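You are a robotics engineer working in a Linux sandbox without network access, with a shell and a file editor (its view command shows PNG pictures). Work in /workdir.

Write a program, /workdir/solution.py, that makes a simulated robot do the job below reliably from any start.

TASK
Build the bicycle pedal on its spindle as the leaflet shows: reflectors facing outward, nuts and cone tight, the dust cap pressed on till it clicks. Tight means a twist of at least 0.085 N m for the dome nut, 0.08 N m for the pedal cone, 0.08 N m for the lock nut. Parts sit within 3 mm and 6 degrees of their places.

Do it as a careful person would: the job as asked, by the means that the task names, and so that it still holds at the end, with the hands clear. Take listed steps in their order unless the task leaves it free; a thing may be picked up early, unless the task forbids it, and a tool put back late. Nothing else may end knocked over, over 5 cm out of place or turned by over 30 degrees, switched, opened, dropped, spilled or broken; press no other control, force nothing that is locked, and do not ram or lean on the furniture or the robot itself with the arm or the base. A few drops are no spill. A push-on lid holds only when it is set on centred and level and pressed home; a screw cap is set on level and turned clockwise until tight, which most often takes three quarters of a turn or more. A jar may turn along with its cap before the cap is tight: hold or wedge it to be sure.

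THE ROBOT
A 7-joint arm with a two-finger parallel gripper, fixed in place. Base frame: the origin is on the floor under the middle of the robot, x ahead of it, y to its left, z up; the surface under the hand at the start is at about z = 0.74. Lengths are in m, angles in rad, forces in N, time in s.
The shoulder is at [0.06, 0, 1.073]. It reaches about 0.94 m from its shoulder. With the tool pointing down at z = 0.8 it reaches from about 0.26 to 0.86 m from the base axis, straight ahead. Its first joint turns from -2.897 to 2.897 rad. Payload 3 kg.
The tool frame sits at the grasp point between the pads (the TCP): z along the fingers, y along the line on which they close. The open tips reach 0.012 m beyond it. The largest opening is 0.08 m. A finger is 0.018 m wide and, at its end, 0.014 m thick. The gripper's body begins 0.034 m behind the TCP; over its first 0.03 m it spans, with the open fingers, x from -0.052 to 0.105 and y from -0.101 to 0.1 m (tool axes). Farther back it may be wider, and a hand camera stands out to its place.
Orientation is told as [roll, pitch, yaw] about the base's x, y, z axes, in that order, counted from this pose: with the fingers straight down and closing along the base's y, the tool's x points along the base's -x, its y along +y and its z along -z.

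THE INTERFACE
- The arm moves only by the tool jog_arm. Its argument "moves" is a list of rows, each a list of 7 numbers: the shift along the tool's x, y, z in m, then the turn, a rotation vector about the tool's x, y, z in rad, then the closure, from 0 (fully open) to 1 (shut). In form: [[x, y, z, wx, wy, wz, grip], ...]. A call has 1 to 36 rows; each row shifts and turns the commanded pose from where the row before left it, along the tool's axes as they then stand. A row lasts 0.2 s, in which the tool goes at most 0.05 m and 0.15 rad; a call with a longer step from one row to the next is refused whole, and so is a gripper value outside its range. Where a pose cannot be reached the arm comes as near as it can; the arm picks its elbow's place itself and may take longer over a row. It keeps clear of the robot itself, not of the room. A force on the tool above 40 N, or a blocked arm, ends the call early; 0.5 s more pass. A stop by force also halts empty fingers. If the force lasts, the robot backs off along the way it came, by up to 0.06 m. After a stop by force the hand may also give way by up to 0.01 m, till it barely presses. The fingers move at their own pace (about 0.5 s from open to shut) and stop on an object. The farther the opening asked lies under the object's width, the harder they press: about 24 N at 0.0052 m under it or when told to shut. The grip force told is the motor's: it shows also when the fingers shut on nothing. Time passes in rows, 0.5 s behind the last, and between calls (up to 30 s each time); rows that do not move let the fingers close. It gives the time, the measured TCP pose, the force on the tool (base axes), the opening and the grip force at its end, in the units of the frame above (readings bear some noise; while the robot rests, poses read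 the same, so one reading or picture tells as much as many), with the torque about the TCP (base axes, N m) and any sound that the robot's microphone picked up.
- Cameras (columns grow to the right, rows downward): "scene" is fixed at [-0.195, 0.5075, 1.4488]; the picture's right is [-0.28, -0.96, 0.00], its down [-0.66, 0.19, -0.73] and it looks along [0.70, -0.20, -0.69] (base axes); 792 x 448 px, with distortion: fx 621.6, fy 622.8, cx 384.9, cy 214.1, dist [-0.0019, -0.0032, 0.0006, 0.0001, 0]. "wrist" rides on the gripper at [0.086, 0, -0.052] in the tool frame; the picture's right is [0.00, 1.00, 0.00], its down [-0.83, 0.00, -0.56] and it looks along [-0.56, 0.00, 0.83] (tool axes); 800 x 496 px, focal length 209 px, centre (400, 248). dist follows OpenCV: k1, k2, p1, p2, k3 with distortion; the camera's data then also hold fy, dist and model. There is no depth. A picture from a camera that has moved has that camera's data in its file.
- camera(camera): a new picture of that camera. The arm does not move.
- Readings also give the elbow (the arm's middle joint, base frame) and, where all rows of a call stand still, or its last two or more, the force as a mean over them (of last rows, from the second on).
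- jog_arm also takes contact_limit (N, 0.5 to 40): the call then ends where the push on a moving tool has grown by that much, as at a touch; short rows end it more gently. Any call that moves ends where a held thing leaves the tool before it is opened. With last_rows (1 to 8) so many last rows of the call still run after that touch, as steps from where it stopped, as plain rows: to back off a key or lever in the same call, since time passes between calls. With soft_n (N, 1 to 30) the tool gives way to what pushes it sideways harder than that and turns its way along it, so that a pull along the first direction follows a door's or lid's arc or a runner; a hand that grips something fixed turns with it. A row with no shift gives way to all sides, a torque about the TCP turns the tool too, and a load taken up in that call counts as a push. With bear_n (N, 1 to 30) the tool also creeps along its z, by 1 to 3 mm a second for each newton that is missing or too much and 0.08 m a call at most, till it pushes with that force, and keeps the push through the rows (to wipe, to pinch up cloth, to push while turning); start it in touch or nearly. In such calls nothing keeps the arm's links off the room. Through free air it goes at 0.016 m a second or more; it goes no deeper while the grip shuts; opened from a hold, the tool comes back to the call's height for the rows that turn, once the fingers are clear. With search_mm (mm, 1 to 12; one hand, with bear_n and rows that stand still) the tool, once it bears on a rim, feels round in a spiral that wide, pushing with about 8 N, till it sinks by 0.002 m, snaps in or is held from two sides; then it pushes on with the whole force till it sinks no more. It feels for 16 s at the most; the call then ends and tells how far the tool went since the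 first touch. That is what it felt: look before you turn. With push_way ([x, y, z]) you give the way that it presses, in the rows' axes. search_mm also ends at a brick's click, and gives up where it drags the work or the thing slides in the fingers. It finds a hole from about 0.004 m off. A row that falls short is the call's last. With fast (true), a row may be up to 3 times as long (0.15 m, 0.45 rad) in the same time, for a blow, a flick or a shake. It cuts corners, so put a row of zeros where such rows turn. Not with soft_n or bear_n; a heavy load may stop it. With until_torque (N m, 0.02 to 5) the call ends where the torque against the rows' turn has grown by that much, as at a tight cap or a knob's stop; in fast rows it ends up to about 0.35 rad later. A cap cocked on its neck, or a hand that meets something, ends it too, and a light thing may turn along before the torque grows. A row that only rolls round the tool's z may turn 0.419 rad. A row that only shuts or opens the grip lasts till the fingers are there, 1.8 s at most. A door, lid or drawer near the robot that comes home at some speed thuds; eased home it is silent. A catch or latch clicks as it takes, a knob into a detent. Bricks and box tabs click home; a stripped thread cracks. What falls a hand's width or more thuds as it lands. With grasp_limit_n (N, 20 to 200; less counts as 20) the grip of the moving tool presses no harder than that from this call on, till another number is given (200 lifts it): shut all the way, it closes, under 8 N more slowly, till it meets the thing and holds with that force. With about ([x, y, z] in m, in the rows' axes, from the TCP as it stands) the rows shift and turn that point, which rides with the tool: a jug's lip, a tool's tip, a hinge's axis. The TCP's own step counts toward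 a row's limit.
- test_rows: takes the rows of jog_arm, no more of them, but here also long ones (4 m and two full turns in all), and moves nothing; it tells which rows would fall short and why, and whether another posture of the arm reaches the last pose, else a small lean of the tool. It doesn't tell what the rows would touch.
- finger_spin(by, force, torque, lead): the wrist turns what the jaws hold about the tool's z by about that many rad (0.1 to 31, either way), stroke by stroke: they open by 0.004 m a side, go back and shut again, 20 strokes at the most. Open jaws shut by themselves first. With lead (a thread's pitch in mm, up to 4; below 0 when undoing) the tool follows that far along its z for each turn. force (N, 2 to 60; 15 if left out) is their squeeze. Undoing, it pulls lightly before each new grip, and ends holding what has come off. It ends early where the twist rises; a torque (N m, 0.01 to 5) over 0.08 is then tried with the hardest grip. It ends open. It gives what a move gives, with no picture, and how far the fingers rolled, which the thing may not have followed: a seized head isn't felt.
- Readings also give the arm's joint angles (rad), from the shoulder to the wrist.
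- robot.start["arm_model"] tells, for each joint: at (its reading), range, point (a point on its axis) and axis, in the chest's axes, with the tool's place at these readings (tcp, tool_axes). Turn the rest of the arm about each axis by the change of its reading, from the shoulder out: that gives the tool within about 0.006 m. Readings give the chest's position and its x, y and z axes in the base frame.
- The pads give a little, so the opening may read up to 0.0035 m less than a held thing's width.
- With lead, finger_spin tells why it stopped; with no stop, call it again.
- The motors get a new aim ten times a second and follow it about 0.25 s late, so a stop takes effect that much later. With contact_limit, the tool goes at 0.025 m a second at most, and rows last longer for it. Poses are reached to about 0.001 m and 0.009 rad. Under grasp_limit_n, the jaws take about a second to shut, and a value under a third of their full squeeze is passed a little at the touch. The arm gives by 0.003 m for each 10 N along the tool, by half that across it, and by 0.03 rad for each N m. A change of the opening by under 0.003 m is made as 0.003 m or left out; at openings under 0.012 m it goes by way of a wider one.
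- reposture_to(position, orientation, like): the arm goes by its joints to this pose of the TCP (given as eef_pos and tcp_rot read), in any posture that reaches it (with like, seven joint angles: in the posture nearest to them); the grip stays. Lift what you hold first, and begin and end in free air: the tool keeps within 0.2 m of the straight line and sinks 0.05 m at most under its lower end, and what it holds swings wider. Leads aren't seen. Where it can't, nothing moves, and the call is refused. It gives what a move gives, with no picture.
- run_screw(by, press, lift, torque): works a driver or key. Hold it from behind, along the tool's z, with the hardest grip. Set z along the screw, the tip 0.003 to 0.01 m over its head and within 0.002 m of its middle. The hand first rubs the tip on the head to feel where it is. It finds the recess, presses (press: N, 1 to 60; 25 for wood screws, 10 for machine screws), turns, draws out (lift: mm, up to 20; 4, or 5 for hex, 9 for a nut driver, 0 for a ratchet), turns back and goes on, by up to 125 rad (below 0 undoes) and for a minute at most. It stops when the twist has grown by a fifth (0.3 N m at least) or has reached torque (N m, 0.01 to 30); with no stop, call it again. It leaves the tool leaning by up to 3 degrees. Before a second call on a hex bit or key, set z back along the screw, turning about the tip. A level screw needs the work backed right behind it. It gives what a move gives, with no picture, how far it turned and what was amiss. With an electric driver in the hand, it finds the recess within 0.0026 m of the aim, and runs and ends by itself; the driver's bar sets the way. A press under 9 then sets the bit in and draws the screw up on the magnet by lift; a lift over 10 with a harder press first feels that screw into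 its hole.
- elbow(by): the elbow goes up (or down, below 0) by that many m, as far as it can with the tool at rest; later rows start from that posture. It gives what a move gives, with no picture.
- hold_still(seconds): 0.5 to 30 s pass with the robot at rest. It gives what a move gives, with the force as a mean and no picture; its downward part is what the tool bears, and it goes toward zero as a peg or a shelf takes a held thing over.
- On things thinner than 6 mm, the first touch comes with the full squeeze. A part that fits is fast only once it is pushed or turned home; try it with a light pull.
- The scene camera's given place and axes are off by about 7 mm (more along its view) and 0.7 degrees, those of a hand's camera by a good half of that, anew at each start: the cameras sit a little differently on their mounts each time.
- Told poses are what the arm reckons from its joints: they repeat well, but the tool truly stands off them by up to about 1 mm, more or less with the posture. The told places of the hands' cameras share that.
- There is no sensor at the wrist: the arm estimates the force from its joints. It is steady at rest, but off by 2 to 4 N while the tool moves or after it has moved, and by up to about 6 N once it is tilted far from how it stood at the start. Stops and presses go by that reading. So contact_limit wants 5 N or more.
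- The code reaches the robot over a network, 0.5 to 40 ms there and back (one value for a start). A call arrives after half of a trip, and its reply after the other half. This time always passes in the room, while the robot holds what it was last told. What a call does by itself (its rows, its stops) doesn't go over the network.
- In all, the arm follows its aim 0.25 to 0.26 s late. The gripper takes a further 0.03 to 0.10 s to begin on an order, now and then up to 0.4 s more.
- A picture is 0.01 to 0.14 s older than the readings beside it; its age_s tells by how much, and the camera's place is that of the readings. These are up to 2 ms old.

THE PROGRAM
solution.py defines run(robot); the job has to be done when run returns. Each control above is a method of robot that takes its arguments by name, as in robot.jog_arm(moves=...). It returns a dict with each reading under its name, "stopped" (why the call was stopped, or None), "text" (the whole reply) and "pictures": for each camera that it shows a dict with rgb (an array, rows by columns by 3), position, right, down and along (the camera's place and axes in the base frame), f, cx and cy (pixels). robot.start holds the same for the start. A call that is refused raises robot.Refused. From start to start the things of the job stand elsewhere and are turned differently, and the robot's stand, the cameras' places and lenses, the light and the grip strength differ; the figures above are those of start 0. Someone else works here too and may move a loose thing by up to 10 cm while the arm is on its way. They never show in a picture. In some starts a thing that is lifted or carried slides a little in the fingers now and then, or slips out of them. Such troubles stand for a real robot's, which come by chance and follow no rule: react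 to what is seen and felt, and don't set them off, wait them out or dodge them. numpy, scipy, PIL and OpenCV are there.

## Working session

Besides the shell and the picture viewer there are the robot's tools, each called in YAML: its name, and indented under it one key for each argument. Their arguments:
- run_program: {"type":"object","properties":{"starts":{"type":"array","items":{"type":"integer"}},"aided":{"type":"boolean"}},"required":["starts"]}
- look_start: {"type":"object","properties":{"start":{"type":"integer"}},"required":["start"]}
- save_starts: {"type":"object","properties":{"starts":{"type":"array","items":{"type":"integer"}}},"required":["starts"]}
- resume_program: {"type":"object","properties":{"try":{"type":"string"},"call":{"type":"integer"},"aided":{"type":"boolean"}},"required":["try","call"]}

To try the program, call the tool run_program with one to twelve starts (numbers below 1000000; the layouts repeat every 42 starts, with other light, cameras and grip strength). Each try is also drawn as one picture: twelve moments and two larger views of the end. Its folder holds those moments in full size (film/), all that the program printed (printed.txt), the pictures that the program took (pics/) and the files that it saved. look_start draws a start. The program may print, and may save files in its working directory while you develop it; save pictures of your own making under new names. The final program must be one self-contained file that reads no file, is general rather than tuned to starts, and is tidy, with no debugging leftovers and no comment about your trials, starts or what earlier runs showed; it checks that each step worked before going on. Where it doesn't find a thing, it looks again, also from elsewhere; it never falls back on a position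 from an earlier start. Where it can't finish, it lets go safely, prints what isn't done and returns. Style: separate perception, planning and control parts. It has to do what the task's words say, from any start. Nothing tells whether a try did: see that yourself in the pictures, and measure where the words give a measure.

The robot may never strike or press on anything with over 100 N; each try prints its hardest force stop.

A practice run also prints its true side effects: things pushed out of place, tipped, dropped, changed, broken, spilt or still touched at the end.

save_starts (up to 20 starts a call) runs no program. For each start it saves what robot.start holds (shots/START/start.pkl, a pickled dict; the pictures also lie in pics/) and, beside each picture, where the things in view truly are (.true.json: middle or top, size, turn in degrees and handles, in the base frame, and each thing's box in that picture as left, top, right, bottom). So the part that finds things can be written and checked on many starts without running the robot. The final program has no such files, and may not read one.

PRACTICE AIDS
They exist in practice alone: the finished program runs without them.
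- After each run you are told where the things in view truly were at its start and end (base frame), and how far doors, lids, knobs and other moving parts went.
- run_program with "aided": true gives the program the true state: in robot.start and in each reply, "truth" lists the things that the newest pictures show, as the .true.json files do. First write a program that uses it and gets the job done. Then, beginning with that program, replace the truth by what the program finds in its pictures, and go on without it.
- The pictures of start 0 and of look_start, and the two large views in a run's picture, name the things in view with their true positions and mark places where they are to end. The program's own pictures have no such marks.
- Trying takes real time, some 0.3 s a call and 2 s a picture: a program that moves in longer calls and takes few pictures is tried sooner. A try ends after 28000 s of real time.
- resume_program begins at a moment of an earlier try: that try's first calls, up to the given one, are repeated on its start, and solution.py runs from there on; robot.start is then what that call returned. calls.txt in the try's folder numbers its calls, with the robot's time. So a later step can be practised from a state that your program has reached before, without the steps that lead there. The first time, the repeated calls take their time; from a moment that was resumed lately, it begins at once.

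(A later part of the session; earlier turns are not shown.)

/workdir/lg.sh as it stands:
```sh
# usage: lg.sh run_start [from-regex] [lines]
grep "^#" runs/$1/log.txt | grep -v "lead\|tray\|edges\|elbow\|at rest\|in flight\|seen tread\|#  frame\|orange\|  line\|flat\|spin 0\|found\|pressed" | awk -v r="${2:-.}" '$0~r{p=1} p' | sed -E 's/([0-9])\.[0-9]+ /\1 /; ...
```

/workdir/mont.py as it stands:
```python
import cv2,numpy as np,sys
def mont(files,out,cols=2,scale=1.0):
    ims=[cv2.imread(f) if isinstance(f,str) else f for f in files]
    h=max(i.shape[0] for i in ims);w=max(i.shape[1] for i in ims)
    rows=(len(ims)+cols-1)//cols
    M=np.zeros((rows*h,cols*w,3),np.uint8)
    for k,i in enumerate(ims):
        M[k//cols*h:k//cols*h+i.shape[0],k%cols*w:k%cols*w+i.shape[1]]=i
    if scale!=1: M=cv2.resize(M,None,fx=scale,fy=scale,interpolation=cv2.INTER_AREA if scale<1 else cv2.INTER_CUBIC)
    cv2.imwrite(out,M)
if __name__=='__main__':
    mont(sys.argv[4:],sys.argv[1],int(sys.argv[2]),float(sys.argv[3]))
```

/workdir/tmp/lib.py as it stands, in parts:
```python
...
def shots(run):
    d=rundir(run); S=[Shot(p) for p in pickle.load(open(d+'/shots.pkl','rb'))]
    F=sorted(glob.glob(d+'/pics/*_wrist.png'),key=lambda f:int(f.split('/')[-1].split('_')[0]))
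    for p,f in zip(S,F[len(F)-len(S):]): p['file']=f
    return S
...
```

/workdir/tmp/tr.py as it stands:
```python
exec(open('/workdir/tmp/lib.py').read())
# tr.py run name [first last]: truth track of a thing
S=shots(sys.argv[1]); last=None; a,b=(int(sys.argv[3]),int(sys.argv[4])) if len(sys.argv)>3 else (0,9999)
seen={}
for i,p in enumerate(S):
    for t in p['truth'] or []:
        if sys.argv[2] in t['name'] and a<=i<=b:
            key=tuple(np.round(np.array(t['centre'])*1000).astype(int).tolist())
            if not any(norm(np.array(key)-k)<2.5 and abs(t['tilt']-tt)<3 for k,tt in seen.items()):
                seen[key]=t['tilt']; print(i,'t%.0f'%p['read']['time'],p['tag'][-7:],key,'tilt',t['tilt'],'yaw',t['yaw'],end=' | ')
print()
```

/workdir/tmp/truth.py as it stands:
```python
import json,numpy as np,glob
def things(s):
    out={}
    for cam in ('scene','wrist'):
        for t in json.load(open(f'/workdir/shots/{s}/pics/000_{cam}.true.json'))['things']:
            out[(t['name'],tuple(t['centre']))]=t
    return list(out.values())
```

```bash
cd /workdir && cat src/c_search.py
```

```text
TABLE_RGB = np.array([101, 130, 110], np.float32)
SOFTNESS = (0.05, 0.05, 0.12)
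# Ranges of redness, yellowness and brightness, in a picture that is balanced on the green of the table.
COLOURS = {
    "table": [((-0.34, -0.14), (0.07, 0.27), (0.4, 1.7))],
    "steel": [((-0.11, 0.07), (-0.07, 0.11), (0.76, 9))],
    "black": [((-0.25, 0.15), (-0.07, 0.25), (-1, 0.38)), ((-0.11, 0.08), (-0.06, 0.11), (-1, 0.8))],
    "dark steel": [((-0.25, 0.15), (-0.07, 0.25), (-1, 0.42)), ((-0.11, 0.08), (-0.08, 0.11), (-1, 1.1))],
    "blue": [((-0.2, -0.03), (-0.28, -0.06), (0.2, 0.9))],
    "wood": [((0.13, 0.37), (0.16, 0.44), (0.35, 1.7))],
    "brass": [((-0.08, 0.33), (0.4, 1.0), (0.2, 9))],
    "pale brass": [((0.0, 0.15), (0.04, 0.42), (0.85, 9))],
    "orange": [((0.38, 1.5), (0.3, 1.2), (0.2, 9))],
}


def table_rgb(views):
    pixels = np.concatenate([view.image[::3, ::3].reshape(-1, 3) for view in views])
    red, green, blue = (pixels + np.float32(4)).T
    greenish = pixels[(green > 1.13 * red) & (green > 1.1 * blue)]
    return np.median(greenish, axis=0).astype(np.float32) if len(greenish) > 100 else TABLE_RGB


def colour_map(image, colour):
    """How surely each pixel of a balanced picture has that colour (0 to 1)."""
    red, green, blue = cv2.split(image)
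    level = (red + green + blue) / 3
    features = (red - green) / (level + 12), (green - blue) / (level + 12), level / float(TABLE_RGB.mean())
    return np.max([np.min([np.minimum(value - low, high - value) / soft + 0.5
                           for value, (low, high), soft in zip(features, ranges, SOFTNESS)], axis=0)
                   for ranges in COLOURS[colour]], axis=0).clip(0, 1)


def grid(centre, radius, step):
    span = np.arange(-radius, radius + step / 2, step)
    return np.stack([*np.meshgrid(span, span, indexing="ij"), np.zeros((len(span),) * 2)], -1) + centre


def blurred(level, spread):
    return cv2.GaussianBlur(level, (0, 0), spread)


def peaks(points, level, least):
    found = (level == cv2.dilate(level, np.ones((7, 7)))) & (level > least)
    return points[found][np.argsort(-level[found])]


class Evidence:
    """Views that are asked together which colour a point in the room has. Screens are left out of them."""

    def __init__(self, views, screens=()):
        self.views = views
        self.clear = [1 - view.silhouettes(screens) for view in views]
        self.gains = {mounted: TABLE_RGB / table_rgb([view for view in views if bool(view.hand) == mounted])
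                      for mounted in {bool(view.hand) for view in views}}
        self.maps = {}

    def readings(self, colour, points):
        """For each view, how surely a table of points has the colour, and how well the view shows them."""
        if colour not in self.maps:
            maps = (colour_map(view.image * self.gains[bool(view.hand)], colour) for view in self.views)
            self.maps[colour] = [np.dstack([255 * sure * clear, 255 * clear]).astype(np.uint8)
                                 for sure, clear in zip(maps, self.clear)]
        points = points.astype(np.float32)
        for view, layers in zip(self.views, self.maps[colour]):
            local = cv2.transform(points, inv(view.camera)[:3])
            depth = local[..., 2].clip(min=1)
            columns, rows = (local[..., i] / depth * float(view.focal[i]) + float(view.centre[i]) for i in (0, 1))
            sure, shown = cv2.split(cv2.remap(layers, columns, rows, cv2.INTER_LINEAR) / np.float32(255))
            yield sure, shown, float(view.focal[0]) / depth.clip(min=150)

    def share(self, colour, points):
        """The share of the views that show the points in the colour; sharper views count more."""
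        total, weight = 0, 0.05
        for sure, shown, sharpness in self.readings(colour, points):
            total, weight = total + sure * sharpness, weight + shown * sharpness
        return total / weight

    def ever(self, colour, points):
        """How surely any one view shows the points in the colour."""
        return np.max([sure * (sharpness > 0.3) for sure, _, sharpness in self.readings(colour, points)], axis=0)

    def patches(self, colour, points, least):
        """Those points of a grid where a patch some four steps wide has the colour, the surest first."""
        return peaks(points, blurred(self.share(colour, points) ** 2, 1.2), least)

    def match(self, pattern, poses):
        """How well a pattern of (points, colour, weight) fits at each of the poses."""
        return sum(weight * (self.share(colour, points @ poses[:, :3, :3].swapaxes(1, 2) + poses[:, None, :3, 3])
                             ** 2).mean(1) for points, colour, weight in pattern)

    def search(self, pattern, centre, radius, yaws, rounds=3):
        """The best upright pose of a pattern near centre, and its match."""
        yaws, step = np.array(yaws, float), radius / 3
        spread = np.ptp(yaws) / max(len(yaws) - 1, 1)
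        for _ in range(rounds):
            places = grid(centre, radius, step).reshape(-1, 3)
            poses = np.repeat([turn(z=yaw) for yaw in yaws], len(places), axis=0)
            poses[:, :3, 3] = np.tile(places, (len(yaws), 1))
            scores = self.match(pattern, poses)
            best = poses[scores.argmax()]
            centre, radius, step, spread = best[:3, 3], step, step / 2, spread / 2
            yaws = np.unique(yaw_of(best) + spread * np.arange(-2, 3))
        return best, scores.max()

    def tumble(self, pattern, pose, count=240):
        """The best pose of a pattern near a given one, however it may lean, and its match."""
        random, poses, middle = np.random.default_rng(0), pose[None], pattern[0][0].mean(0)
        for spread in 0.75 ** np.arange(9):
            steps = np.tile(np.eye(4), (count, 1, 1))
            steps[:, :3, :3] = Rotation.from_rotvec(random.normal(0, 0.3 * spread, (count, 3))).as_matrix()
            steps[:, :3, 3] = middle - steps[:, :3, :3] @ middle + random.normal(0, 6 * spread, (count, 3))
            poses = np.r_[poses, np.resize(poses, steps.shape) @ steps]
            scores = self.match(pattern, poses)
            poses = poses[np.argsort(-scores)[:12]]
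        return poses[0], scores.max()


def probes(shape, pose, near, far, count=70, tops_only=False):
    """Points over the ground whose distance from a shape lies in a range; inside, it is below zero."""
    corners = carry(pose, shape.skeleton)
    low, high = corners.min(0) - max(far, 0), corners.max(0) + max(far, 0)
    points = np.random.default_rng(0).uniform(np.r_[low[:2], max(low[2], 0)], high, (40000, 3))
    distances = shape.distance(carry(inv(pose), points))
    points = points[(distances > near) & (distances < far)]
    if tops_only:
        points = points[shape.distance(carry(inv(pose), points + [0, 0, 2.5])) > 0]
    return points[:count]


def rim(corners, margin, z=0.0, count=12):
    """Points round a rectangle, a margin outside it."""
    corners = corners + margin * np.sign(corners - corners.mean(0))
    points = np.concatenate([np.linspace(a, b, count, endpoint=False) for a, b in zip(corners, np.roll(corners, 1, 0))])
    return np.c_[points, np.full(len(points), z)]


def stand_pattern():
    return [(probes(STAND, np.eye(4), -2, -0.5, tops_only=True), "blue", 0.5), (rim(STAND_BASE, -5, 7), "blue", 0.5),
            (rim(STAND_BASE, 8), "blue", -1.0), (rim(STAND_BASE, 12), "table", 0.3)]


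def tray_pattern():
    pattern = [(rim(TRAY_BOARD, -7, 9.5), "wood", 0.7), (rim(TRAY_BOARD, 8), "wood", -0.7)]
    for kind, place in TRAY_PLACES[2:]:
        pattern.append((probes(kind.shape, place, -9, -0.5, 30), kind.colour, 0.3))
    return pattern


def leaflet_pattern():
    across, up = np.meshgrid(np.linspace(-202, 202, 16), [0.03, 0.2, 0.5, 0.8, 0.97])
    sheet = np.c_[across.ravel(), 165 * up.ravel(), 265 * up.ravel()]
    front = np.c_[across[0], np.full(16, -10), np.zeros(16)]
    sides = np.array([[222 * side, y, 0] for side in SIDES for y in (-10, 0, 10, 20)])
    return [(sheet, "steel", 0.3), (sheet[:16], "steel", 0.3), (sheet, "table", -1.0), (sheet[:16], "table", -0.5),
            (front, "table", 0.4), (sides, "table", 0.3)]


STAND_PATTERN, TRAY_PATTERN, LEAFLET_PATTERN = stand_pattern(), tray_pattern(), leaflet_pattern()


def on_table(point):
    return np.array([point[0], point[1], TABLE_Z])


def on_ground(points, things):
    """The points, set down on the table or, if they are among the things, on the tray or the stand's base."""
    points, tops = points * [1, 1, 0], np.full(points.shape[:-1], TABLE_Z)
    for shape, pose in things:
        if shape in (STAND, TRAY):
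            tops = np.maximum(tops, -shape.first_hit(carry(inv(pose), points), -pose[2, :3]))
    return points + tops.clip(max=TABLE_Z + 28.6)[..., None] * [0, 0, 1]


def table_top(evidence, centre):
    """The table's top round centre, as a slab without the corners that lie beyond the arm's reach."""
    points = grid(on_table(centre), 650, 10)
    green = (evidence.share("table", points) > 0.5) & (norm(points - on_table(SHOULDER), axis=-1) < 1000)
    labels = cv2.connectedComponents(cv2.morphologyEx(green.astype(np.uint8), cv2.MORPH_OPEN, np.ones((3, 3))))[1]
    largest = points[labels == 1 + np.bincount(labels[labels > 0] - 1).argmax()]
    return Shape().solid(cv2.convexHull(largest[:, :2].astype(np.float32))[:, 0].astype(float), 0, 2 * TABLE_Z)


def find_work(evidence, centre, radius):
    """The poses of the pedal's tray, within a radius of centre, and of the stand beside it; or None."""
    seeds = evidence.patches("wood", grid(on_table(centre) + [0, 0, 10], radius, 20), 0.1)[:8]
    tray, match = best_of(evidence.search(TRAY_PATTERN, on_table(seed), 75, ALL_ROUND, 4) for seed in seeds)
    if match < 0.55:
        return None
    seeds = evidence.patches("blue", grid(on_table(tray[:3, 3]) + [0, 0, 12], 330, 12.5), 0.05)[:5]
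    stand, match = best_of(evidence.search(STAND_PATTERN, on_table(seed), 30, ALL_ROUND[:12], 4) for seed in seeds)
    return (tray, stand) if match > 0.45 else None


def refined(evidence, pattern, pose):
    return evidence.search(pattern, pose[:3, 3], 12, yaw_of(pose) + np.arange(-2, 3) * 0.04)[0]


def follow_tray(tray, views):
    """The tray's pose: as it was, unless the views bear out another one nearby much better."""
    rough = Evidence(views).search(TRAY_PATTERN, tray[:3, 3], 120, yaw_of(tray) + np.arange(-4, 5) * 0.15, 5)[0]
    poses = [fit_pose(TRAY, guess, views, ON_TABLE, COARSE) for guess in (tray, rough)]
    scores = [agreement(TRAY, pose, views) for pose in poses]
    return poses[int(scores[1] > scores[0] + 0.1)] if max(scores) > 0.3 else tray


def find_leaflet(evidence, stand):
    """The leaflet stands behind the work and faces the robot."""
    yaws = bearing_of(stand[:3, 3]) - pi / 2 + np.arange(-9, 10) * pi / 18
    seeds = grid(stand[:3, 3], 280, 140).reshape(-1, 3)
    rough = sorted((evidence.search(LEAFLET_PATTERN, seed, 60, yaws, 1) for seed in seeds), key=lambda pair: -pair[1])
    return best_of(evidence.search(LEAFLET_PATTERN, pose[:3, 3], 45, yaw_of(pose) + np.arange(-2, 3) * 0.08, 4)
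                   for pose, _ in rough[:3])[0]


def own_points(kind, pose):
    """Points that have a part's colour from wherever they are seen. Upright steel faces only mirror the table."""
    points = probes(kind.shape, pose, -99, -0.8, 400, tops_only=kind.colour == "steel")
    return points[norm(carry(inv(pose), points)[:, :2], axis=1) > kind.bore][:70]


@lru_cache
def part_pattern(kind, rest):
    pose = kind.rests[rest]
    return [(own_points(kind, pose), kind.colour, 1.0), (probes(kind.shape, pose, 2, 5), kind.colour, -1.0)]


def surroundings(shape, pose, margin=9.0):
    """Points on the table a margin outside a shape's footprint."""
    footprint, ways = carry(pose, shape.skeleton)[:, :2], polygon(1, 32)
    return np.c_[footprint[(ways @ footprint.T).argmax(1)] + margin * ways, np.full(32, TABLE_Z)]


def lowest(shape, pose):
    return carry(pose, shape.skeleton)[:, 2].min()


def lookalikes(kind, pose):
    """The poses in which a part fills about the same room, beginning with the given one."""
    middle = shift(*kind.shape.middle)
    spins = QUARTERS[::1 if kind is TREAD_KIND else 2] if kind.period == 2 * pi else (0,)
    poses = [pose @ middle @ turn(z=spin) @ inv(middle) for spin in spins]
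    poses += [overturned(kind, other) for other in poses if kind.two_ended]
    return [shift(z=lowest(kind.shape, pose) - lowest(kind.shape, other)) @ other for other in poses]


def overturned(kind, pose):
    return pose @ shift(*kind.shape.middle) @ turn(x=pi) @ shift(*-kind.shape.middle)


@lru_cache
def ways_down(kind):
    """The directions, in a part's own axes, that may point down when it rests on level ground."""
    return np.array([-(pose @ turn(z=spin))[2, :3] for rest in kind.rests for pose in lookalikes(kind, rest)
                     for spin in np.arange(0, 2 * pi - 0.01, kind.period or 0.05)])


def laid_flat(kind, pose, things):
    """The pose in which a part rests on level ground, if that is near the given one and there is room; else None."""
    down, shape = -pose[2, :3], kind.shape
    way = ways_down(kind)[(ways_down(kind) @ down).argmax()]
    axis = np.cross(way, down)
    swing = axis * np.arctan2(norm(axis), way @ down) / max(norm(axis), 1e-9)
    flat = pose @ shift(*shape.middle) @ turn(*swing) @ shift(*-shape.middle)
    flat = shift(z=on_ground(carry(flat, [shape.middle]), things)[0, 2] - lowest(shape, flat)) @ flat
    near = norm(carry(flat, shape.skeleton) - carry(pose, shape.skeleton), axis=1).max() < 8
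    return flat if near and all(gap_between(shape, flat, *thing) > -2 for thing in things) else None


def hollowness(kind, pose, views, screens):
    """Above zero if the views show a part's hollows where they should be, below zero if they show plain faces.

    A hollow is darker than the face beside it, or much lighter where the table shows through it.
    """
    local, total, weight = np.reshape(kind.hollows, (-1, 3)), 0.0, 4.0
    for view in views if len(local) else ():
        pixels = view.project(carry(pose, local))
        shown = view.frames(pixels) & ~kind.shape.hides(local, carry(inv(pose), view.eye))
        shown &= ~view.blocked(carry(pose, local), screens)
        level = sum(cv2.remap(view.image, (pixels + offset)[None].astype(np.float32), None, cv2.INTER_LINEAR)[0].mean(1)
                    for offset in polygon(0.7, 4)) + 10
        darker = (level[1::2] - level[::2]) / (level[1::2] + level[::2])
        distinct = shown[::2] * shown[1::2] * (norm(pixels[::2] - pixels[1::2], axis=1) / 4).clip(max=1)
        total += distinct @ (np.maximum(darker, -darker - 0.15).clip(0, 0.3) - 0.13)
        weight += distinct.sum()
    return 2 * total / weight


def settle(kind, guesses, views, screens, restarts=ROUND_ABOUT):
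    """The pose of a resting part that the nearest views bear out best, and its agreement with them.

    A part that is thought to be upright has to look much better upside down before that is believed.
    """
    def bonus(pose):
        faith = 0.12 if tilt_of(guesses[0]) < 0.5 else 0.03
        return hollowness(kind, pose, views, screens) + faith * (pose[:3, 2] @ guesses[0][:3, 2] > 0)

    middle = carry(guesses[0], [kind.shape.middle])
    views = [view for view in views if view.frames(view.project(middle), 8)[0] and not view.blocked(middle, screens)[0]]
    views = sorted(views, key=lambda view: norm(view.eye - middle))[:4]
    if not views:
        return guesses[0], 0.0
    fit = partial(best_fit, kind.shape, views=views, things=screens, restarts=restarts, bonus=bonus,
                  pivot=shift(*kind.shape.middle))
    if abs(guesses[0][2, 2]) > 0.999:
        level = ON_TABLE * [1, 1, 1, 1, 1, 1 if kind.period else 1e-4]
        return fit(guesses, sigma=[5, 5, 0.02, 0.01, 0.01, 0.15] if kind is REFLECTOR_KIND else level)
    pose, score = fit(guesses, sigma=[20, 20, 1.0, 0.05, 0.05, 0.5])
    flat = laid_flat(kind, pose, screens)
    flat, flat_score = (None, -1) if flat is None else fit([flat], sigma=ON_TABLE)
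    note('  flat %.2f free %.2f' % (flat_score, score))  #D
    return (flat, flat_score) if flat_score > score - 0.12 else (pose, score)


def search_near(evidence, kind, rest, seed):
    """Where a part's pattern fits best, resting in that way on the level of the seed; and its match."""
    period = kind.period if rest == 0 else 2 * pi
    footprint = norm(carry(kind.rests[rest], kind.shape.skeleton)[:, :2], axis=1).max()
    yaws = np.arange(0, period - 0.01, pi / 12) if period else [0]
    return evidence.search(part_pattern(kind, rest), seed, 0.8 * footprint, yaws, 4)


def standing_sightings(evidence, kind, seeds, screens):
    """(pose, merit) of whatever may be a part of that kind, upright on the bare table."""
    for seed in seeds:
        pose, match = search_near(evidence, kind, 0, on_table(seed))
        around = surroundings(kind.shape, pose)
        covered = np.any([shape.distance(carry(inv(at), around + [0, 0, 2])) < 5 for shape, at in screens], axis=0)
        bare = np.maximum(evidence.ever("table", around[None])[0], covered).mean()
        if match > 0.2 and bare > 0.55:
            guesses = [guess for guess in lookalikes(kind, pose) if tilt_of(guess) < 1]
            pose, score = settle(kind, guesses, evidence.views, screens, ROUND_ABOUT[::3])
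            yield pose, match + score - 0.6 * (1 - bare)


def find_parts(views, parts, centre, table, screens):
    """Gives each of the loose parts the best sighting of its kind, if there is a convincing one."""
    evidence, found = Evidence(views, screens), []
    for kind in dict.fromkeys(part.kind for part in parts if part.lost):
        seeds = evidence.patches(kind.colour, grid(on_table(centre) + [0, 0, 5], 520, 3), 0.1)
        if len(seeds):
            bare = evidence.share("table", seeds[:, None] + np.c_[polygon(32, 16), [-5] * 16]).mean(1)
            seeds = seeds[(bare > 0.25) & (table.distance(seeds) < 0)]
        found += [(kind, *sighting) for sighting in standing_sightings(evidence, kind, seeds, screens)]
    taken = []
    for kind, pose, merit in sorted(found, key=lambda sighting: -sighting[2]):
        part = next((part for part in parts if part.lost and part.kind is kind), None)
        middle = carry(pose, kind.shape.middle)
        if merit > CONVINCING and part and all(shape.distance(carry(inv(at), middle)) > 4 for shape, at in taken):
            part.pose, part.lost = pose, False
            taken.append((kind.shape, pose))
            note('found', kind.name, ps(pose), '%.2f' % merit)  #D


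def fresh_patches(evidence, earlier, kind, ground, table):
    """Places over a grid on the ground where a part's colour shows that was not there earlier, the surest first."""
    levels = [evidence.share(kind.colour, points) ** 2 * (1 - earlier.share(kind.colour, points))
              for points in (ground + [0, 0, 4], ground + [0, 0, 18])]
    level = np.max([blurred(level, kind.width / 12) - 1.5 * blurred(level, kind.width / 3) for level in levels], axis=0)
    return peaks(ground, level * (table.distance(ground) < 5), 0.03)


def stray_sightings(evidence, earlier, kind, seeds, table, screens):
    """(pose, merit) of whatever may be a part of that kind, fallen anyhow. What was there earlier does not count."""
    def fresh(rest, pose, match):
        return match - max(0, earlier.match(part_pattern(kind, rest), pose[None])[0]), rest, pose

    def best_distinct(options):
        kept = []
        for match, rest, pose in sorted(options, key=lambda option: -option[0]):
            distinct = all(rest != other or norm((pose - at)[:2, 3]) > 8 for _, other, at in kept)
            if distinct and match > 0.1 and table.distance(pose[:3, 3]) < 0:
                kept.append((match, rest, pose))
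        return kept[:5]

    level = [fresh(rest, *search_near(evidence, kind, rest, seed)) for seed in seeds for rest in range(len(kind.rests))]
    leaning = [fresh(rest, *evidence.tumble(part_pattern(kind, rest), pose)) for _, rest, pose in level]
    for options, doubt in ((level, 0), (leaning, 0.12)):
        for match, rest, pose in best_distinct(options):
            spins = np.arange(6 if rest and kind.shape.radius < 30 else 1) * pi / 6
            guesses = [guess for spin in spins for guess in lookalikes(kind, pose @ turn(z=spin) @ kind.rests[rest])]
            pose, score = settle(kind, guesses, evidence.views, screens, ROUND_ABOUT[::3])
            note('  lead', kind.name, rest, doubt, carry(pose, kind.shape.middle).round(), 'tilt %.0f %.2f %.2f' % (np.degrees(tilt_of(pose)), match, score))  #D
            yield pose, match + score - doubt


def stowed_sighting(part, tray, views, screens):
    """The pose of a part if it is at its place in the tray, and the merit of that. A fair match there is no chance."""
    pose, score = settle(part.kind, [tray @ part.place], views, screens)
    merit = score + Evidence(views).match(part_pattern(part.kind, 0), pose[None])[0]
    return pose, merit + 0.4 * (merit > 0.7)


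SEEN, SEATED = 0.42, 0.6                        # of agreements
LIKELY, CONVINCING, CERTAIN = 0.6, 0.85, 1.1    # of merits
FRAME_PLAY = np.array([0.7, 0.7, 0.3, 0.008, 0.008, 0.04])


def hold_at_rest(kind, pose, view, screens):
    """The pose, in the tool frame, of a part that the jaws have just closed on, centred and perhaps squared."""
    axis = kind.shape.middle * [0, 0, 1]
    centred = view.tool @ shift(y=-pinch(kind.shape, inv(view.tool) @ pose)[1]) @ inv(view.tool) @ pose
    guesses = [centred]
    if kind.period and abs(pose[2, 2]) > 0.95:
        askew = wrap(heading_of(view.tool) - yaw_of(pose), pi / 3 if kind is LOCK_NUT_KIND else pi / 2)
        guesses.append(centred @ turn(z=askew * np.sign(pose[2, 2])))
    axes = turn(z=heading_of(view.tool))[:3, :3]
    rocking = 0.02 if kind is REFLECTOR_KIND and pose[2, 2] > 0.95 else 0.002
    sigma = [1.5, 0.3, 0.02, 0.005, rocking, 0.1 if kind.period else 1e-4]
    seen, score = best_fit(kind.shape, guesses, [view], sigma, screens, np.outer(np.arange(-5, 6), axes[:, 0]),
                           axes=axes, pivot=shift(*axis))
    seen = seen if score > 0.3 else guesses[-1]
    note('  at rest: off', (inv(view.tool) @ pose)[:2, 3].round(1), 'change', (inv(view.tool) @ (seen - centred))[:3, 3].round(2), np.degrees(rotvec(seen @ inv(centred))).round(1), '%.2f' % score)  #D
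    return inv(view.tool) @ seen


def hold_in_flight(kind, hold, view, screens):
    """The hold anew: in the fingers a part may slide down, and a long one may swing between them."""
    long = kind.tall or kind is PLATE_KIND
    sigma = [0.15 + 2 * abs(view.tool[2, 0]), 0.15, 2.0, 0.005, 0.03 if long else 0.005, 0.04 if kind.period else 1e-4]
    guesses = [view.tool @ shift(z=4 + slide) @ turn(y=swing) @ shift(z=-4) @ hold
               for slide in np.arange(0, 9, 1.5) for swing in ((0, -0.1, 0.1) if long else (0,))]
    how = dict(things=screens, axes=view.tool[:3, :3], pivot=shift(*carry(inv(hold), [0, 0, 4])))
    kept = fit_pose(kind.shape, view.tool @ hold, [view], sigma, **how)
    seen, score = best_fit(kind.shape, guesses, [view], sigma, **how)
    seen = seen if score > agreement(kind.shape, kept, [view], screens) + 0.04 else kept
    note('  in flight: change', (inv(view.tool) @ seen - hold)[:3, 3].round(2), np.degrees(rotvec(inv(view.tool) @ seen @ inv(hold))).round(1), '%.2f %.2f <- %.2f' % (score, agreement(kind.shape, kept, [view]), agreement(kind.shape, view.tool @ hold, [view])))  #D
    return inv(view.tool) @ seen


def colour_shares(evidence, colour, points, screens=()):
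    """For each view, the share of those points that are in plain sight which have the colour."""
    shares = []
    for view, (sure, _, _) in zip(evidence.views, evidence.readings(colour, points[None])):
        free = ~view.blocked(points, screens)
        shares.append(sure[0] @ free / max(free.sum(), 5))
    return np.array(shares)


def fit_seated(kind, seat, views, screens):
    """The pose of a part that is in its seat, or askew or stuck over it; and how surely it is there (0 to 1)."""
    evidence = Evidence(views)
    if kind is REFLECTOR_KIND:
        top = np.array([[x, y, 57.5] for x in (0, 1.5, 3) for y in (-3, 0, 3)])
        shares = np.array([colour_shares(evidence, kind.colour, carry(seat, top + [0, 0, rise])) for rise in range(30)])
        note('  orange', shares[0].round(2), np.round(shares.min(1)[:14:2], 2))  #D
        return seat @ shift(z=max(0, np.argmax(np.r_[shares.min(1), 0] < 0.5) - 9)), 1.3 * np.sqrt(np.sort(shares[0])[-2:].prod())
    points = own_points(kind, np.eye(4))
    if kind is RACE_KIND:
        poses = [seat @ shift(z=rise) for rise in np.arange(0, TABLE_Z + SPINDLE_TIP - seat[2, 3] - 15, 3)]
        return seat, min(1, 10 * max(colour_shares(evidence, kind.colour, carry(pose, points), screens).min() for pose in poses))
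    spins = {TREAD_KIND: np.arange(-4, 5) * 0.14, LOCK_NUT_KIND: np.arange(4) * pi / 12}.get(kind, (0,))
    sigma = [0.4, 0.4, 1.0, 0.005, 0.005, 0.08 if kind.period else 1e-4]
    down = best_fit(kind.shape, [seat @ turn(z=spin) for spin in spins], views, sigma, screens)
    stuck = best_fit(kind.shape, [seat @ upright(0, 0, rise, spin) for rise in np.arange(2, 13, 2) for spin in spins[::2]],
                     views, sigma, screens)
    pose, score = stuck if stuck[1] > down[1] + 0.05 else down
    note('  edges %.2f %.2f' % (down[1], stuck[1]), colour_shares(evidence, kind.colour, carry(pose, points), screens).round(2))  #D
    return pose, (score + min(1, colour_shares(evidence, kind.colour, carry(pose, points), screens).mean() / 0.7)) / 2
```

```bash
cd /workdir && sh lg.sh 035_start24 "STEP lock" 70
```

```text
STEP lock nut
confirm lock nut (-43 647 739 yaw -10.4 tilt -0.0 -0.0) moved 0.2 0.92
confirm lock nut (-43 646 739 yaw -10.4 tilt -0.0 0.0) moved 0.5 0.74
took lock nut gap 13 lean -0 twist 71 hold (-0 0.19 -13 yaw -178.5 tilt 0.2 -0.0)
INJECTED lock nut 0 [-43. 647. 854.]
SETBACK the part has left the fingers [-43. 647. 854.]
SIGHTING lock nut [-43. 647. 740.] (-44 647 739 yaw 49.2 tilt -0.0 -0.0) 1.23
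confirm lock nut (-43 647 739 yaw 49.3 tilt -0.0 -0.0) moved 0.3 0.91
confirm lock nut (-43 647 739 yaw 49.4 tilt -0.0 0.0) moved 0.3 0.79
took lock nut gap 13 lean 0 twist 70 hold (-0 0.12 -12 yaw -118.0 tilt 0.2 0.1)
lowered to [ 1 -0  6.48] [ 0.5 -3.3  0.9] True
felt [ 1 -0.6  6.5] [ 0.  -3.   0.5]
seen lock nut (0 0 0 yaw 12.7 tilt -0.0 0.0) 0.81
SETBACK the lock nut is not in its place [266. 533. 912.]
seen lock nut (-0 -0 -0 yaw 17.2 tilt -0.0 -0.0) 0.93
MEND lock nut -0.4
seen lock nut (-0 0 -0 yaw 15.6 tilt -0.0 0.0) 0.92
SETBACK the lock nut is not in its place [266. 533. 912.]
seen lock nut (-0 -0 -0 yaw 16.5 tilt -0.0 -0.0) 0.93
MEND lock nut -0.5
seen lock nut (0 -0 -0 yaw 16.6 tilt 0.0 0.0) 0.92
SETBACK the lock nut is not in its place [266. 533. 912.]
seen lock nut (-0 -0 -0 yaw 16.4 tilt -0.0 0.0) 0.92
MEND lock nut -0.5
seen lock nut (0 0 -0 yaw 15.6 tilt -0.0 0.0) 0.91
SETBACK the lock nut is not in its place [266. 533. 912.]
seen lock nut (0 -0 -0 yaw 16.5 tilt 0.0 0.0) 0.92
MEND lock nut -0.4
seen lock nut (-0 0 -0 yaw 16.1 tilt 0.0 0.0) 0.93
SETBACK the lock nut is not in its place [266. 533. 912.]
seen lock nut (-0 -0 -0 yaw 17.1 tilt -0.0 0.0) 0.92
MEND lock nut -0.6
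seen lock nut (0 -0 -0 yaw 16.4 tilt 0.0 -0.0) 0.91
SETBACK the lock nut is not in its place [267. 533. 912.]
seen lock nut (0 -0 -0 yaw 15.0 tilt -0.0 0.0) 0.90
MEND lock nut -0.3
seen lock nut (-0 -0 -0 yaw 16.9 tilt -0.0 0.0) 0.92
STEP dust cap
confirm dust cap (212 431 739 yaw 0.0 tilt 0.0 0.0) moved 0.7 0.59
confirm dust cap (212 431 739 yaw 0.0 tilt 0.0 0.0) moved 0.1 0.60
took dust cap gap 28 lean -0 twist 34 hold (-0 0.06 -32 yaw -104.9 tilt 0.2 -0.0)
lowered to [-0 -0  2.38] [ 0.9 -0.4 -1.4] False
seen dust cap (0 -0 0 yaw -0.0 tilt 0.0 0.2) 0.82
```

```bash
cd /workdir && grep "^#" runs/035_start36/log.txt | awk '/STEP lock/{p=1} p' | grep "STEP\|SQUARE\|frame\|seen tread\|SETBACK\|pressed\|MEND\|seen dust" | cut -c1-100 | head -40; python3 tmp/tr.py 035_start36 tread 100 300 | cut -c1-1500
```

```text
# STEP lock nut
# SETBACK the part has left the fingers [457. 374. 931.]
#  frame (-1.35 -0.39 38.67 yaw -3.0 tilt 0.2 0.3)
#  seen tread (-0.01 0.72 -0.10 yaw 1.1 tilt -0.0 0.0) 0.90
#  seen tread (-0.46 -0.26 0.66 yaw -4.1 tilt -0.0 0.2) 0.87
#  frame (-1.15 -0.39 38.35 yaw -3.0 tilt 0.1 0.2)
#  seen tread (-0.19 0.98 0.00 yaw 0.1 tilt -0.1 0.1) 0.87
#  seen tread (-0.67 -0.40 0.04 yaw -0.7 tilt -0.2 -0.1) 0.85
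# STEP dust cap
#   pressed None [-0.7 -0.5  7.7] [0.5 0.1 2.8]
#   pressed None [-1.  -0.5  9.9] [0.4 0.2 2.8]
#   pressed None [-1.5 -1.1 13.7] [0.6 0.5 2.7]
#   pressed None [-1.4 -2.4 15.5] [0.6 0.9 2.6]
#   pressed None [-2.  -1.2 17.6] [0.7 0.5 2.5]
#   pressed snap [-2.4 -1.6 18.4] [0.7 0.8 1. ]
#  frame (-1.38 -0.16 38.24 yaw -2.5 tilt 0.3 0.2)
#  seen tread (-0.07 0.81 -0.15 yaw 1.0 tilt -0.1 0.1) 0.92
#  seen tread (-0.71 -0.04 0.15 yaw -4.6 tilt -0.0 0.2) 0.89
#  seen dust cap (0.09 0.06 -0.11 yaw 0.0 tilt -0.0 -0.1) 0.82
100 t684 394 (430, 458, 816) tilt 0 yaw -1.0 | 100 t684 394 (371, 458, 816) tilt 0 yaw -179.0 | 
```

```bash
cd /workdir && awk '/STEP lock/{p=1} p' runs/035_start24/log.txt | grep -v "camera\|edges\|seen\|frame" | awk '/felt/{p=1} p' | cut -c1-190 | head -75 | sed -E "s/\{'moves': ([0-9]+)\}/m\1/; s/\{'by': 1.047[0-9]*, 'lead': 1.0, //" | cut -c1-150 | awk 'NR<=14 || NR>40'
```

```text
#   felt [ 1.2 -0.6  6.5] [ 0.  -3.   0.5]
944 r2363 jog_arm m1 t1942 [252.8 536.1 891.9] [0.0, -0.005, 2.636] F[0.2, -3.8, 0.3] M[-0.09, -0.2, 0.31] g13.4/44 q-0.41
945 r2365 jog_arm m9 t1944 [252.7 536.  891.8] [0.004, -0.004, 1.587] F[1.2, -2.8, -0.7] M[-0.24, -0.21, 0.26] g13.4/44 q-0.57
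946 r2366 jog_arm m1 t1945 [251.7 537.  891.8] [0.004, -0.004, 1.587] F[-1.3, 0.0, -2.2] M[-0.13, -0.33, 0.27] g21.5/0 q-0.57
947 r2367 jog_arm m9 t1948 [252.1 536.1 887.1] [0.002, -0.002, 2.616] F[0.9, -1.0, -0.4] M[-0.05, -0.03, 0.11] g21.5/0 q-0.39
948 r2376 jog_arm m30 t1956 [251.6 536.3 887.1] [0.0, 0.002, 2.614] F[0.1, 0.4, -0.7] M[-0.17, -0.1, -0.03] g21.6/0 q-0.40
949 r2377 jog_arm m2 t1957 [251.6 536.4 887.2] [0.0, 0.002, 2.616] F[0.2, 0.1, -0.8] M[-0.09, -0.16, -0.03] g21.6/0 q-0.40
950 r2383 jog_arm m30 t1965 [251.8 536.3 887.4] [0.0, 0.005, 2.62] F[-0.1, -0.2, 0.3] M[0.11, -0.02, 0.0] g21.5/0 q-0.41
951 r2383 jog_arm m2 t1966 [251.7 536.3 887.2] [0.0, 0.005, 2.616] F[-0.1, -0.1, 0.2] M[0.11, -0.04, 0.01] g21.5/0 q-0.41
952 r2390 jog_arm m30 t1974 [252.1 535.9 887.6] [0.0, 0.002, 2.613] F[-0.7, -0.2, -0.5] M[-0.06, -0.05, -0.07] g21.5/0 q-0.40
953 r2390 jog_arm m2 t1975 [252.2 535.7 887.8] [0.0, 0.002, 2.613] F[-0.7, -0.2, -0.5] M[-0.06, -0.05, -0.06] g21.5/0 q-0.40
954 r2398 jog_arm m30 t1983 [252.1 536.6 887.4] [-0.002, 0.004, 2.615] F[0.0, 1.2, -1.5] M[-0.23, -0.11, 0.1] g21.5/0 q-0.40
955 r2398 jog_arm m2 t1984 [252.3 536.5 887.5] [-0.002, 0.004, 2.615] F[-0.5, 1.4, -2.0] M[-0.26, -0.16, 0.12] g21.5/0 q-0.40
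956 r2406 jog_arm m30 t1992 [252.1 537.  887.5] [0.0, 0.0, 2.615] F[-1.1, -1.2, -1.6] M[0.1, -0.24, 0.06] g21.5/0 q-0.39
979 r2500 finger_spin 'torque': 0.15} t2096 [252.2 536.7 887.5] [0.0, 0.0, 1.574] F[0.3, -2.1, -1.7] M[0.22, -0.09, 0.28] g22.7/0 q0.45 {'fingers roll
#   spin 0.15 fingers rolled: 1.047 strokes: 1
980 r2502 jog_arm m9 t2098 [251.7 536.  888. ] [0.004, 0.002, 2.623] F[-0.2, 0.0, 0.5] M[-0.28, -0.13, -0.02] g22.7/0 q0.63
981 r2520 finger_spin 'torque': 0.15} t2120 [252.9 536.  888.3] [0.007, 0.0, 2.608] F[-0.5, -1.6, -1.0] M[0.15, -0.32, 0.22] g22.7/0 q0.64 {'fingers r
#   spin 0.15 fingers rolled: 1.047 strokes: 3
982 r2521 jog_arm m2 t2121 [251.7 536.4 887.1] [-0.005, -0.002, 2.616] F[0.5, -1.7, -0.8] M[0.21, -0.19, -0.01] g22.7/0 q0.64
983 r2530 finger_spin 'torque': 0.15} t2128 [252.8 537.  887.1] [0.0, -0.005, 1.576] F[-0.3, -0.3, -0.9] M[-0.01, 0.02, 0.12] g22.7/0 q0.46 {'fingers 
#   spin 0.15 fingers rolled: 1.047 strokes: 1
984 r2531 jog_arm m9 t2130 [251.4 536.1 886.8] [-0.002, 0.007, 2.616] F[0.1, -0.5, -1.7] M[-0.09, 0.0, 0.18] g22.7/0 q0.67
985 r2541 finger_spin 'torque': 0.15} t2138 [252.6 537.  887. ] [0.0, 0.0, 1.565] F[0.1, -0.6, 0.1] M[-0.15, -0.33, 0.07] g22.7/0 q0.50 {'fingers roll
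#   spin 0.15 fingers rolled: 1.047 strokes: 1
986 r2542 jog_arm m9 t2140 [252.4 536.  887.1] [-0.002, 0.004, 2.622] F[-0.8, -0.3, -0.7] M[0.08, -0.25, 0.27] g22.7/0 q0.68
987 r2551 finger_spin 'torque': 0.15} t2147 [251.8 536.2 887.1] [0.0, 0.0, 1.576] F[1.1, -0.6, -1.5] M[0.01, -0.01, 0.11] g22.7/0 q0.50 {'fingers roll
#   spin 0.15 fingers rolled: 1.047 strokes: 1
988 r2552 jog_arm m9 t2150 [252.9 535.7 887.5] [-0.002, 0.002, 2.622] F[0.4, -1.0, -1.7] M[0.04, -0.08, 0.05] g22.7/0 q0.68
989 r2561 finger_spin 'torque': 0.15} t2157 [252.8 536.  887.4] [0.0, 0.0, 1.572] F[0.5, -0.7, -0.8] M[-0.06, -0.02, 0.05] g22.7/0 q0.50 {'fingers rol
#   spin 0.15 fingers rolled: 1.047 strokes: 1
990 r2562 jog_arm m9 t2160 [252.5 536.2 887.5] [-0.004, 0.003, 2.62] F[1.2, -0.6, -1.3] M[0.12, 0.06, 0.09] g22.7/0 q0.68
991 r2570 finger_spin 'torque': 0.15} t2167 [252.6 536.6 887. ] [0.0, 0.0, 1.571] F[-1.5, -0.7, -0.5] M[-0.07, -0.09, 0.15] g22.7/0 q0.51 {'fingers ro
#   spin 0.15 fingers rolled: 1.047 strokes: 1
992 r2572 jog_arm m9 t2169 [251.6 536.5 886.9] [-0.001, 0.004, 2.623] F[1.1, -0.2, 0.4] M[0.05, 0.06, 0.01] g22.7/0 q0.69
993 r2580 finger_spin 'torque': 0.15} t2176 [252.8 537.  886.8] [0.0, 0.0, 1.576] F[0.3, -0.7, -0.9] M[0.05, -0.09, 0.05] g22.7/0 q0.51 {'fingers roll
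#   spin 0.15 fingers rolled: 1.047 strokes: 1
994 r2581 jog_arm m9 t2179 [251.6 536.  887.6] [-0.004, 0.003, 2.618] F[0.6, -0.7, -2.4] M[0.11, -0.01, -0.07] g22.7/0 q0.69
995 r2589 finger_spin 'torque': 0.15} t2186 [252.7 536.3 887.8] [-0.002, -0.002, 1.567] F[-0.2, -1.1, -0.9] M[-0.08, -0.13, 0.15] g22.6/0 q0.51 {'fing
#   spin 0.15 fingers rolled: 1.047 strokes: 1
996 r2590 jog_arm m9 t2189 [252.1 536.4 886.8] [0.002, 0.005, 2.622] F[0.3, -0.9, -3.2] M[-0.01, -0.07, 0.0] g22.6/0 q0.69
997 r2598 finger_spin 'torque': 0.15} t2196 [252.6 537.1 887. ] [0.0, 0.002, 1.572] F[0.3, -1.0, -0.9] M[-0.05, -0.21, 0.03] g22.7/0 q0.52 {'fingers r
#   spin 0.15 fingers rolled: 1.047 strokes: 1
998 r2600 jog_arm m9 t2198 [251.9 536.  887.3] [0.0, 0.004, 2.621] F[-0.5, -0.4, 0.1] M[-0.11, -0.28, 0.21] g22.7/0 q0.69
999 r2608 finger_spin 'torque': 0.15} t2206 [252.9 536.4 887.4] [-0.002, 0.002, 1.579] F[-0.4, -1.6, -1.2] M[0.02, -0.12, 0.1] g22.7/0 q0.52 {'fingers
#   spin 0.15 fingers rolled: 1.047 strokes: 1
1000 r2609 jog_arm m9 t2208 [251.4 536.1 887. ] [0.0, -0.002, 2.614] F[0.1, 1.3, -1.6] M[-0.21, -0.16, -0.01] g22.7/0 q0.70
1001 r2617 finger_spin 'torque': 0.15} t2215 [251.7 536.5 887.1] [0.0, -0.002, 1.574] F[-0.2, -2.0, 0.4] M[0.16, -0.15, 0.26] g22.8/0 q0.52 {'fingers 
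#   spin 0.15 fingers rolled: 1.047 strokes: 1
```

```bash
cd /workdir && ls runs/035_start36; cat runs/035_start36/printed.txt | tail -5; cat tmp/lib.py; python3 - <<'E'
exec(open('/workdir/tmp/lib.py').read())
S=shots('035_start36')
print(len(S))
for i in range(len(S)-12,len(S)):
    print(i,[(t['name'],t['yaw']) for t in S[i]['truth'] if any(k in t['name'] for k in ('tread','frame','plate','stand','jig'))])
E
```

```text
calls.txt
film
film.png
log.txt
pics
printed.txt
shots.pkl
solution.py
Setback: the part has left the fingers.
Setback: the part has left the fingers.
Setback: the reflector is not where it was.
Setback: the part has left the fingers.
The pedal is built.
import sys,pickle,glob
sys.path.insert(0,'/workdir'); sys.path.insert(0,'/workdir/tmp')
NOTES=[]
def note(*a): NOTES.append(' '.join(map(str,a)))
def tag(t): pass
for f in sorted(glob.glob('/workdir/src/*.py')): exec(open(f).read())
from mont import mont
from truth import things
D=np.radians
def start(s): return pickle.load(open(f'/workdir/shots/{s}/start.pkl','rb'))
def tool_of(r): return make_pose(Rotation.from_euler("xyz", r["tcp_rot"]).as_matrix() @ POINTING_DOWN[:3, :3], 1000*np.array(r['eef_pos']))
def ps(T): return '(%.2f %.2f %.2f yaw %.1f tilt %.1f %.1f)'%(*T[:3,3],np.degrees(yaw_of(T)),np.degrees(T[0,2]),np.degrees(T[1,2]))
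MOUNT8=CAMERA_MOUNT@shift(.71,-.55,4.26)@turn(0,-.00113,-.0017)
def rundir(run): return sorted(glob.glob('/workdir/runs/'+run+'*'),key=len)[0]
class Shot(dict):
    def __missing__(s,k):
        if k!='rgb': raise KeyError(k)
        return cv2.imread(s['file'])[...,::-1].copy()
def shots(run):
    d=rundir(run); S=[Shot(p) for p in pickle.load(open(d+'/shots.pkl','rb'))]
    F=sorted(glob.glob(d+'/pics/*_wrist.png'),key=lambda f:int(f.split('/')[-1].split('_')[0]))
    for p,f in zip(S,F[len(F)-len(S):]): p['file']=f
    return S
def view(p,mount=None): return View(p,p.get('mount',MOUNT8) if mount is None else mount,1000*p['read']['finger_gap'])
def overlay(v,items,sc=3,pad=25,box=None,label='',rot=True,occl=()):
    im=cv2.resize((255*(v.image[...,::-1]/255)**.75).astype(np.uint8),None,fx=sc,fy=sc,interpolation=cv2.INTER_CUBIC); allp=[]
    for sh,P in items:
        _,px,_=v.model_edges(sh,P,occl); allp.append(px)
        for q in (px+.5)*sc: cv2.circle(im,(int(q[0]),int(q[1])),1,(0,0,255),-1)
    allp=np.concatenate(allp)
    if box is None:
        if len(allp)==0: return np.zeros((20,20,3),np.uint8)
        box=np.r_[allp.min(0)-pad,allp.max(0)+pad].clip(0).astype(int)
    x0,y0,x1,y1=np.array(box)*sc; im=im[y0:y1,x0:x1]
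    im=cv2.rotate(im,cv2.ROTATE_180) if rot else im.copy(); cv2.putText(im,label,(4,16),0,.55,(0,255,255),2); return im
import re
KINDS={k.name:k for k in (*LOOSE_KINDS,RACE_KIND,PLATE_KIND,REFLECTOR_KIND)}
def unps(t):
    x,y,z,yaw,a,b=map(float,re.findall(r'-?\d+\.\d+',t)[:6]); a,b=D(a),D(b); n=np.array([a,b,np.sqrt(max(0,1-a*a-b*b))])
    X=np.array([np.cos(D(yaw)),np.sin(D(yaw)),0]); X[2]=-(X@n)/max(n[2],1e-3); X/=norm(X)
    return make_pose(np.c_[X,np.cross(n,X),n],(x,y,z))
def picks(run):
    """(kind, pose on table, index of gripped shot, index of flight shot, confirm shots)"""
    out=[]; cur=None; conf=[]
    for l in open(rundir(run)+'/log.txt'):
        m=re.search(r'camera wrist shot (\d+)',l)
        if m: shot=int(m[1])
        m=re.match(r'#  confirm (.*?) (\(.*\))',l)
        if m: kind,pose=KINDS[m[1]],unps(m[2]); conf=conf[-1:]+[shot]
        if 'at rest' in l: cur=[kind,pose,shot,None,conf]; out.append(cur)
        if 'in flight' in l and cur and cur[3] is None: cur[3]=shot
    return out
def sheet(ims,c):
    h,w=max(i.shape[0] for i in ims),max(i.shape[1] for i in ims)
    ims=[cv2.copyMakeBorder(i,0,h-i.shape[0],0,w-i.shape[1],0) for i in ims]; ims+=[np.zeros_like(ims[0])]*(-len(ims)%c)
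    cv2.imwrite('/workdir/tmp/m1.png',np.vstack([np.hstack(ims[i:i+c]) for i in range(0,len(ims),c)]))
175
163 [('pedal frame', 178.0), ('rubber tread', -2.0), ('rubber tread', 173.0), ('end plate', 177.0)]
164 [('pedal frame', 178.0), ('rubber tread', -2.0), ('rubber tread', 173.0), ('end plate', 177.0)]
165 [('pedal frame', 178.0), ('rubber tread', -2.0), ('rubber tread', 173.0), ('end plate', 177.0)]
166 [('pedal frame', 178.0), ('rubber tread', -2.0), ('rubber tread', 173.0), ('end plate', 177.0)]
167 [('pedal frame', 178.0), ('rubber tread', -2.0), ('rubber tread', 173.0), ('end plate', 177.0)]
168 [('pedal frame', 178.0), ('rubber tread', -2.0), ('rubber tread', 173.0), ('end plate', 177.0)]
169 [('pedal frame', 178.0), ('rubber tread', -2.0), ('rubber tread', 173.0), ('end plate', 177.0)]
170 [('pedal frame', 178.0), ('rubber tread', -2.0), ('rubber tread', 173.0), ('end plate', 177.0)]
171 [('pedal frame', 178.0), ('rubber tread', -2.0), ('rubber tread', 173.0), ('end plate', 177.0)]
172 [('pedal frame', 178.0), ('rubber tread', -2.0), ('rubber tread', 173.0), ('end plate', 177.0)]
173 [('pedal frame', 179.0), ('rubber tread', -2.0), ('rubber tread', 173.0), ('end plate', 177.0)]
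174 [('pedal frame', 179.0), ('rubber tread', -2.0), ('rubber tread', 173.0), ('end plate', 177.0)]
```

```bash
cd /workdir && grep -l crack runs/0*/log.txt; awk '/STEP lock/{p=1} p' runs/035_start24/log.txt | grep -v "camera\|edges\|seen\|frame" | awk '/felt/{p=1} p' | sed -E "s/\{'moves': ([0-9]+)\}/m\1/; s/\{'by': 1.047[0-9]*, 'lead': 1.0, //" | sed -E 's/ r[0-9]+ / /; s/F\[[^]]*\]//' | cut -c1-120 | awk 'NR>14 && NR<=40' | grep -v " m2 \| m9 "; echo; grep "^#" runs/035_start24/log.txt | awk '/STEP lock/{p=1} p' | grep "spin\|MEND" | sed -E 's/# *spin //; s/fingers rolled: //; s/strokes: /s/' | uniq -c | tail -14 | cut -c1-120
for r in runs/03[1-5]_start*; do grep "^#" $r/log.txt | awk -v r=$r '/STEP/{if(s)printf "%s:%d ", s,n; s=""; n=0; d=0} /STEP (dome|cone|lock)/{s=$3} /spin /{if(!d)n++; if(/stop/)d=1} END{print r}' | grep lock; done
```

```text
958 jog_arm m30 t2001 [251.8 536.4 887.1] [-0.002, 0.001, 2.616]  M[-0.06, 0.08, 0.12] g21.5/0 q-0.39
960 jog_arm m30 t2010 [251.6 535.6 887.1] [-0.002, 0.003, 2.613]  M[-0.11, -0.41, -0.02] g21.5/0 q-0.39
962 jog_arm m30 t2020 [251.7 535.9 887.5] [0.003, 0.0, 2.616]  M[-0.28, -0.1, 0.06] g21.5/0 q-0.38
964 jog_arm m30 t2028 [252.2 536.2 887.4] [0.0, 0.002, 2.618]  M[0.09, -0.23, -0.04] g21.5/0 q-0.38
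966 jog_arm m30 t2037 [252.  536.3 887. ] [-0.002, 0.004, 2.615]  M[-0.29, -0.16, 0.28] g21.5/0 q-0.39
968 jog_arm m20 t2044 [252.1 536.4 886.6] [0.0, 0.001, 2.618]  M[0.02, -0.04, 0.04] g21.5/0 q-0.38
971 finger_spin 'torque': 0.15} t2052 [252.5 536.7 887.4] [0.0, 0.002, 1.569]  M[0.05, -0.29, 0.17] g22.8/0 q-0.21 {'fin
#   spin 0.15 fingers rolled: 1.047 strokes: 1
973 finger_spin 'torque': 0.15} t2060 [252.9 536.8 887. ] [-0.002, 0.0, 1.569]  M[-0.08, -0.34, 0.11] g22.8/0 q0.05 {'fi
#   spin 0.15 fingers rolled: 1.047 strokes: 1
975 finger_spin 'torque': 0.15} t2077 [252.8 536.  887.6] [0.0, -0.005, 2.07]  M[0.04, -0.1, -0.05] g22.6/0 q0.30 {'fing
#   spin 0.15 fingers rolled: 1.047 strokes: 2
976 jog_arm m5 t2079 [251.7 536.2 886.6] [-0.002, -0.003, 2.62]  M[-0.04, -0.12, 0.04] g22.6/0 q0.40
977 finger_spin 'torque': 0.15} t2086 [252.6 536.3 886.4] [-0.002, -0.004, 1.569]  M[0.1, 0.1, 0.09] g23.8/0 q0.37 {'fin
#   spin 0.15 fingers rolled: 1.047 strokes: 1

      1 0.15 0.995 s4 stopped: the twist at the wrist
      1 0.21 1.047 s1
      6 0.15 1.047 s1
      1 #  MEND lock nut -0.3
      1 0.15 1.047 s1
      1 0.15 0.995 s4 stopped: the twist at the wrist
      1 0.21 1.047 s1
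      8 0.15 1.047 s1
      1 0.15 0.995 s4 stopped: the twist at the wrist
      1 0.21 1.047 s1
      4 0.15 1.047 s1
      1 0.15 0.995 s4 stopped: the twist at the wrist
      1 0.21 1.047 s1
      1 0.15 0.995 s4 stopped: the twist at the wrist
dome:4 dome:5 cone:6 lock:3 runs/031_start10
dome:4 dome:5 cone:6 lock:4 runs/031_start16
dome:5 dome:5 cone:6 lock:5 runs/031_start2
dome:5 dome:4 cone:6 lock:3 runs/031_start23
dome:5 dome:5 cone:7 lock:5 runs/031_start27
dome:4 dome:5 cone:6 lock:5 runs/031_start5
dome:5 dome:5 cone:7 lock:5 runs/031_start8
dome:4 dome:4 cone:6 lock:6 runs/032_start10
dome:7 dome:5 cone:6 lock:4 runs/032_start16
dome:5 dome:5 cone:6 lock:3 runs/032_start23
dome:5 dome:6 cone:7 lock:5 runs/033_start19
dome:5 dome:8 cone:6 lock:5 runs/033_start20
dome:5 dome:5 cone:6 lock:5 runs/033_start22
dome:5 dome:5 cone:6 lock:5 runs/033_start25
dome:2 dome:4 cone:7 lock:5 runs/033_start28
dome:5 dome:8 cone:8 lock:5 runs/034_start20
dome:5 dome:5 cone:7 lock:5 runs/034_start26
dome:5 dome:5 cone:6 lock:5 runs/034_start31
dome:5 dome:5 cone:6 lock:5 runs/035_start11
dome:5 dome:4 cone:7 lock:24 runs/035_start24
dome:5 dome:4 cone:7 lock:4 runs/035_start32
dome:5 dome:5 cone:7 lock:3 runs/035_start36
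```

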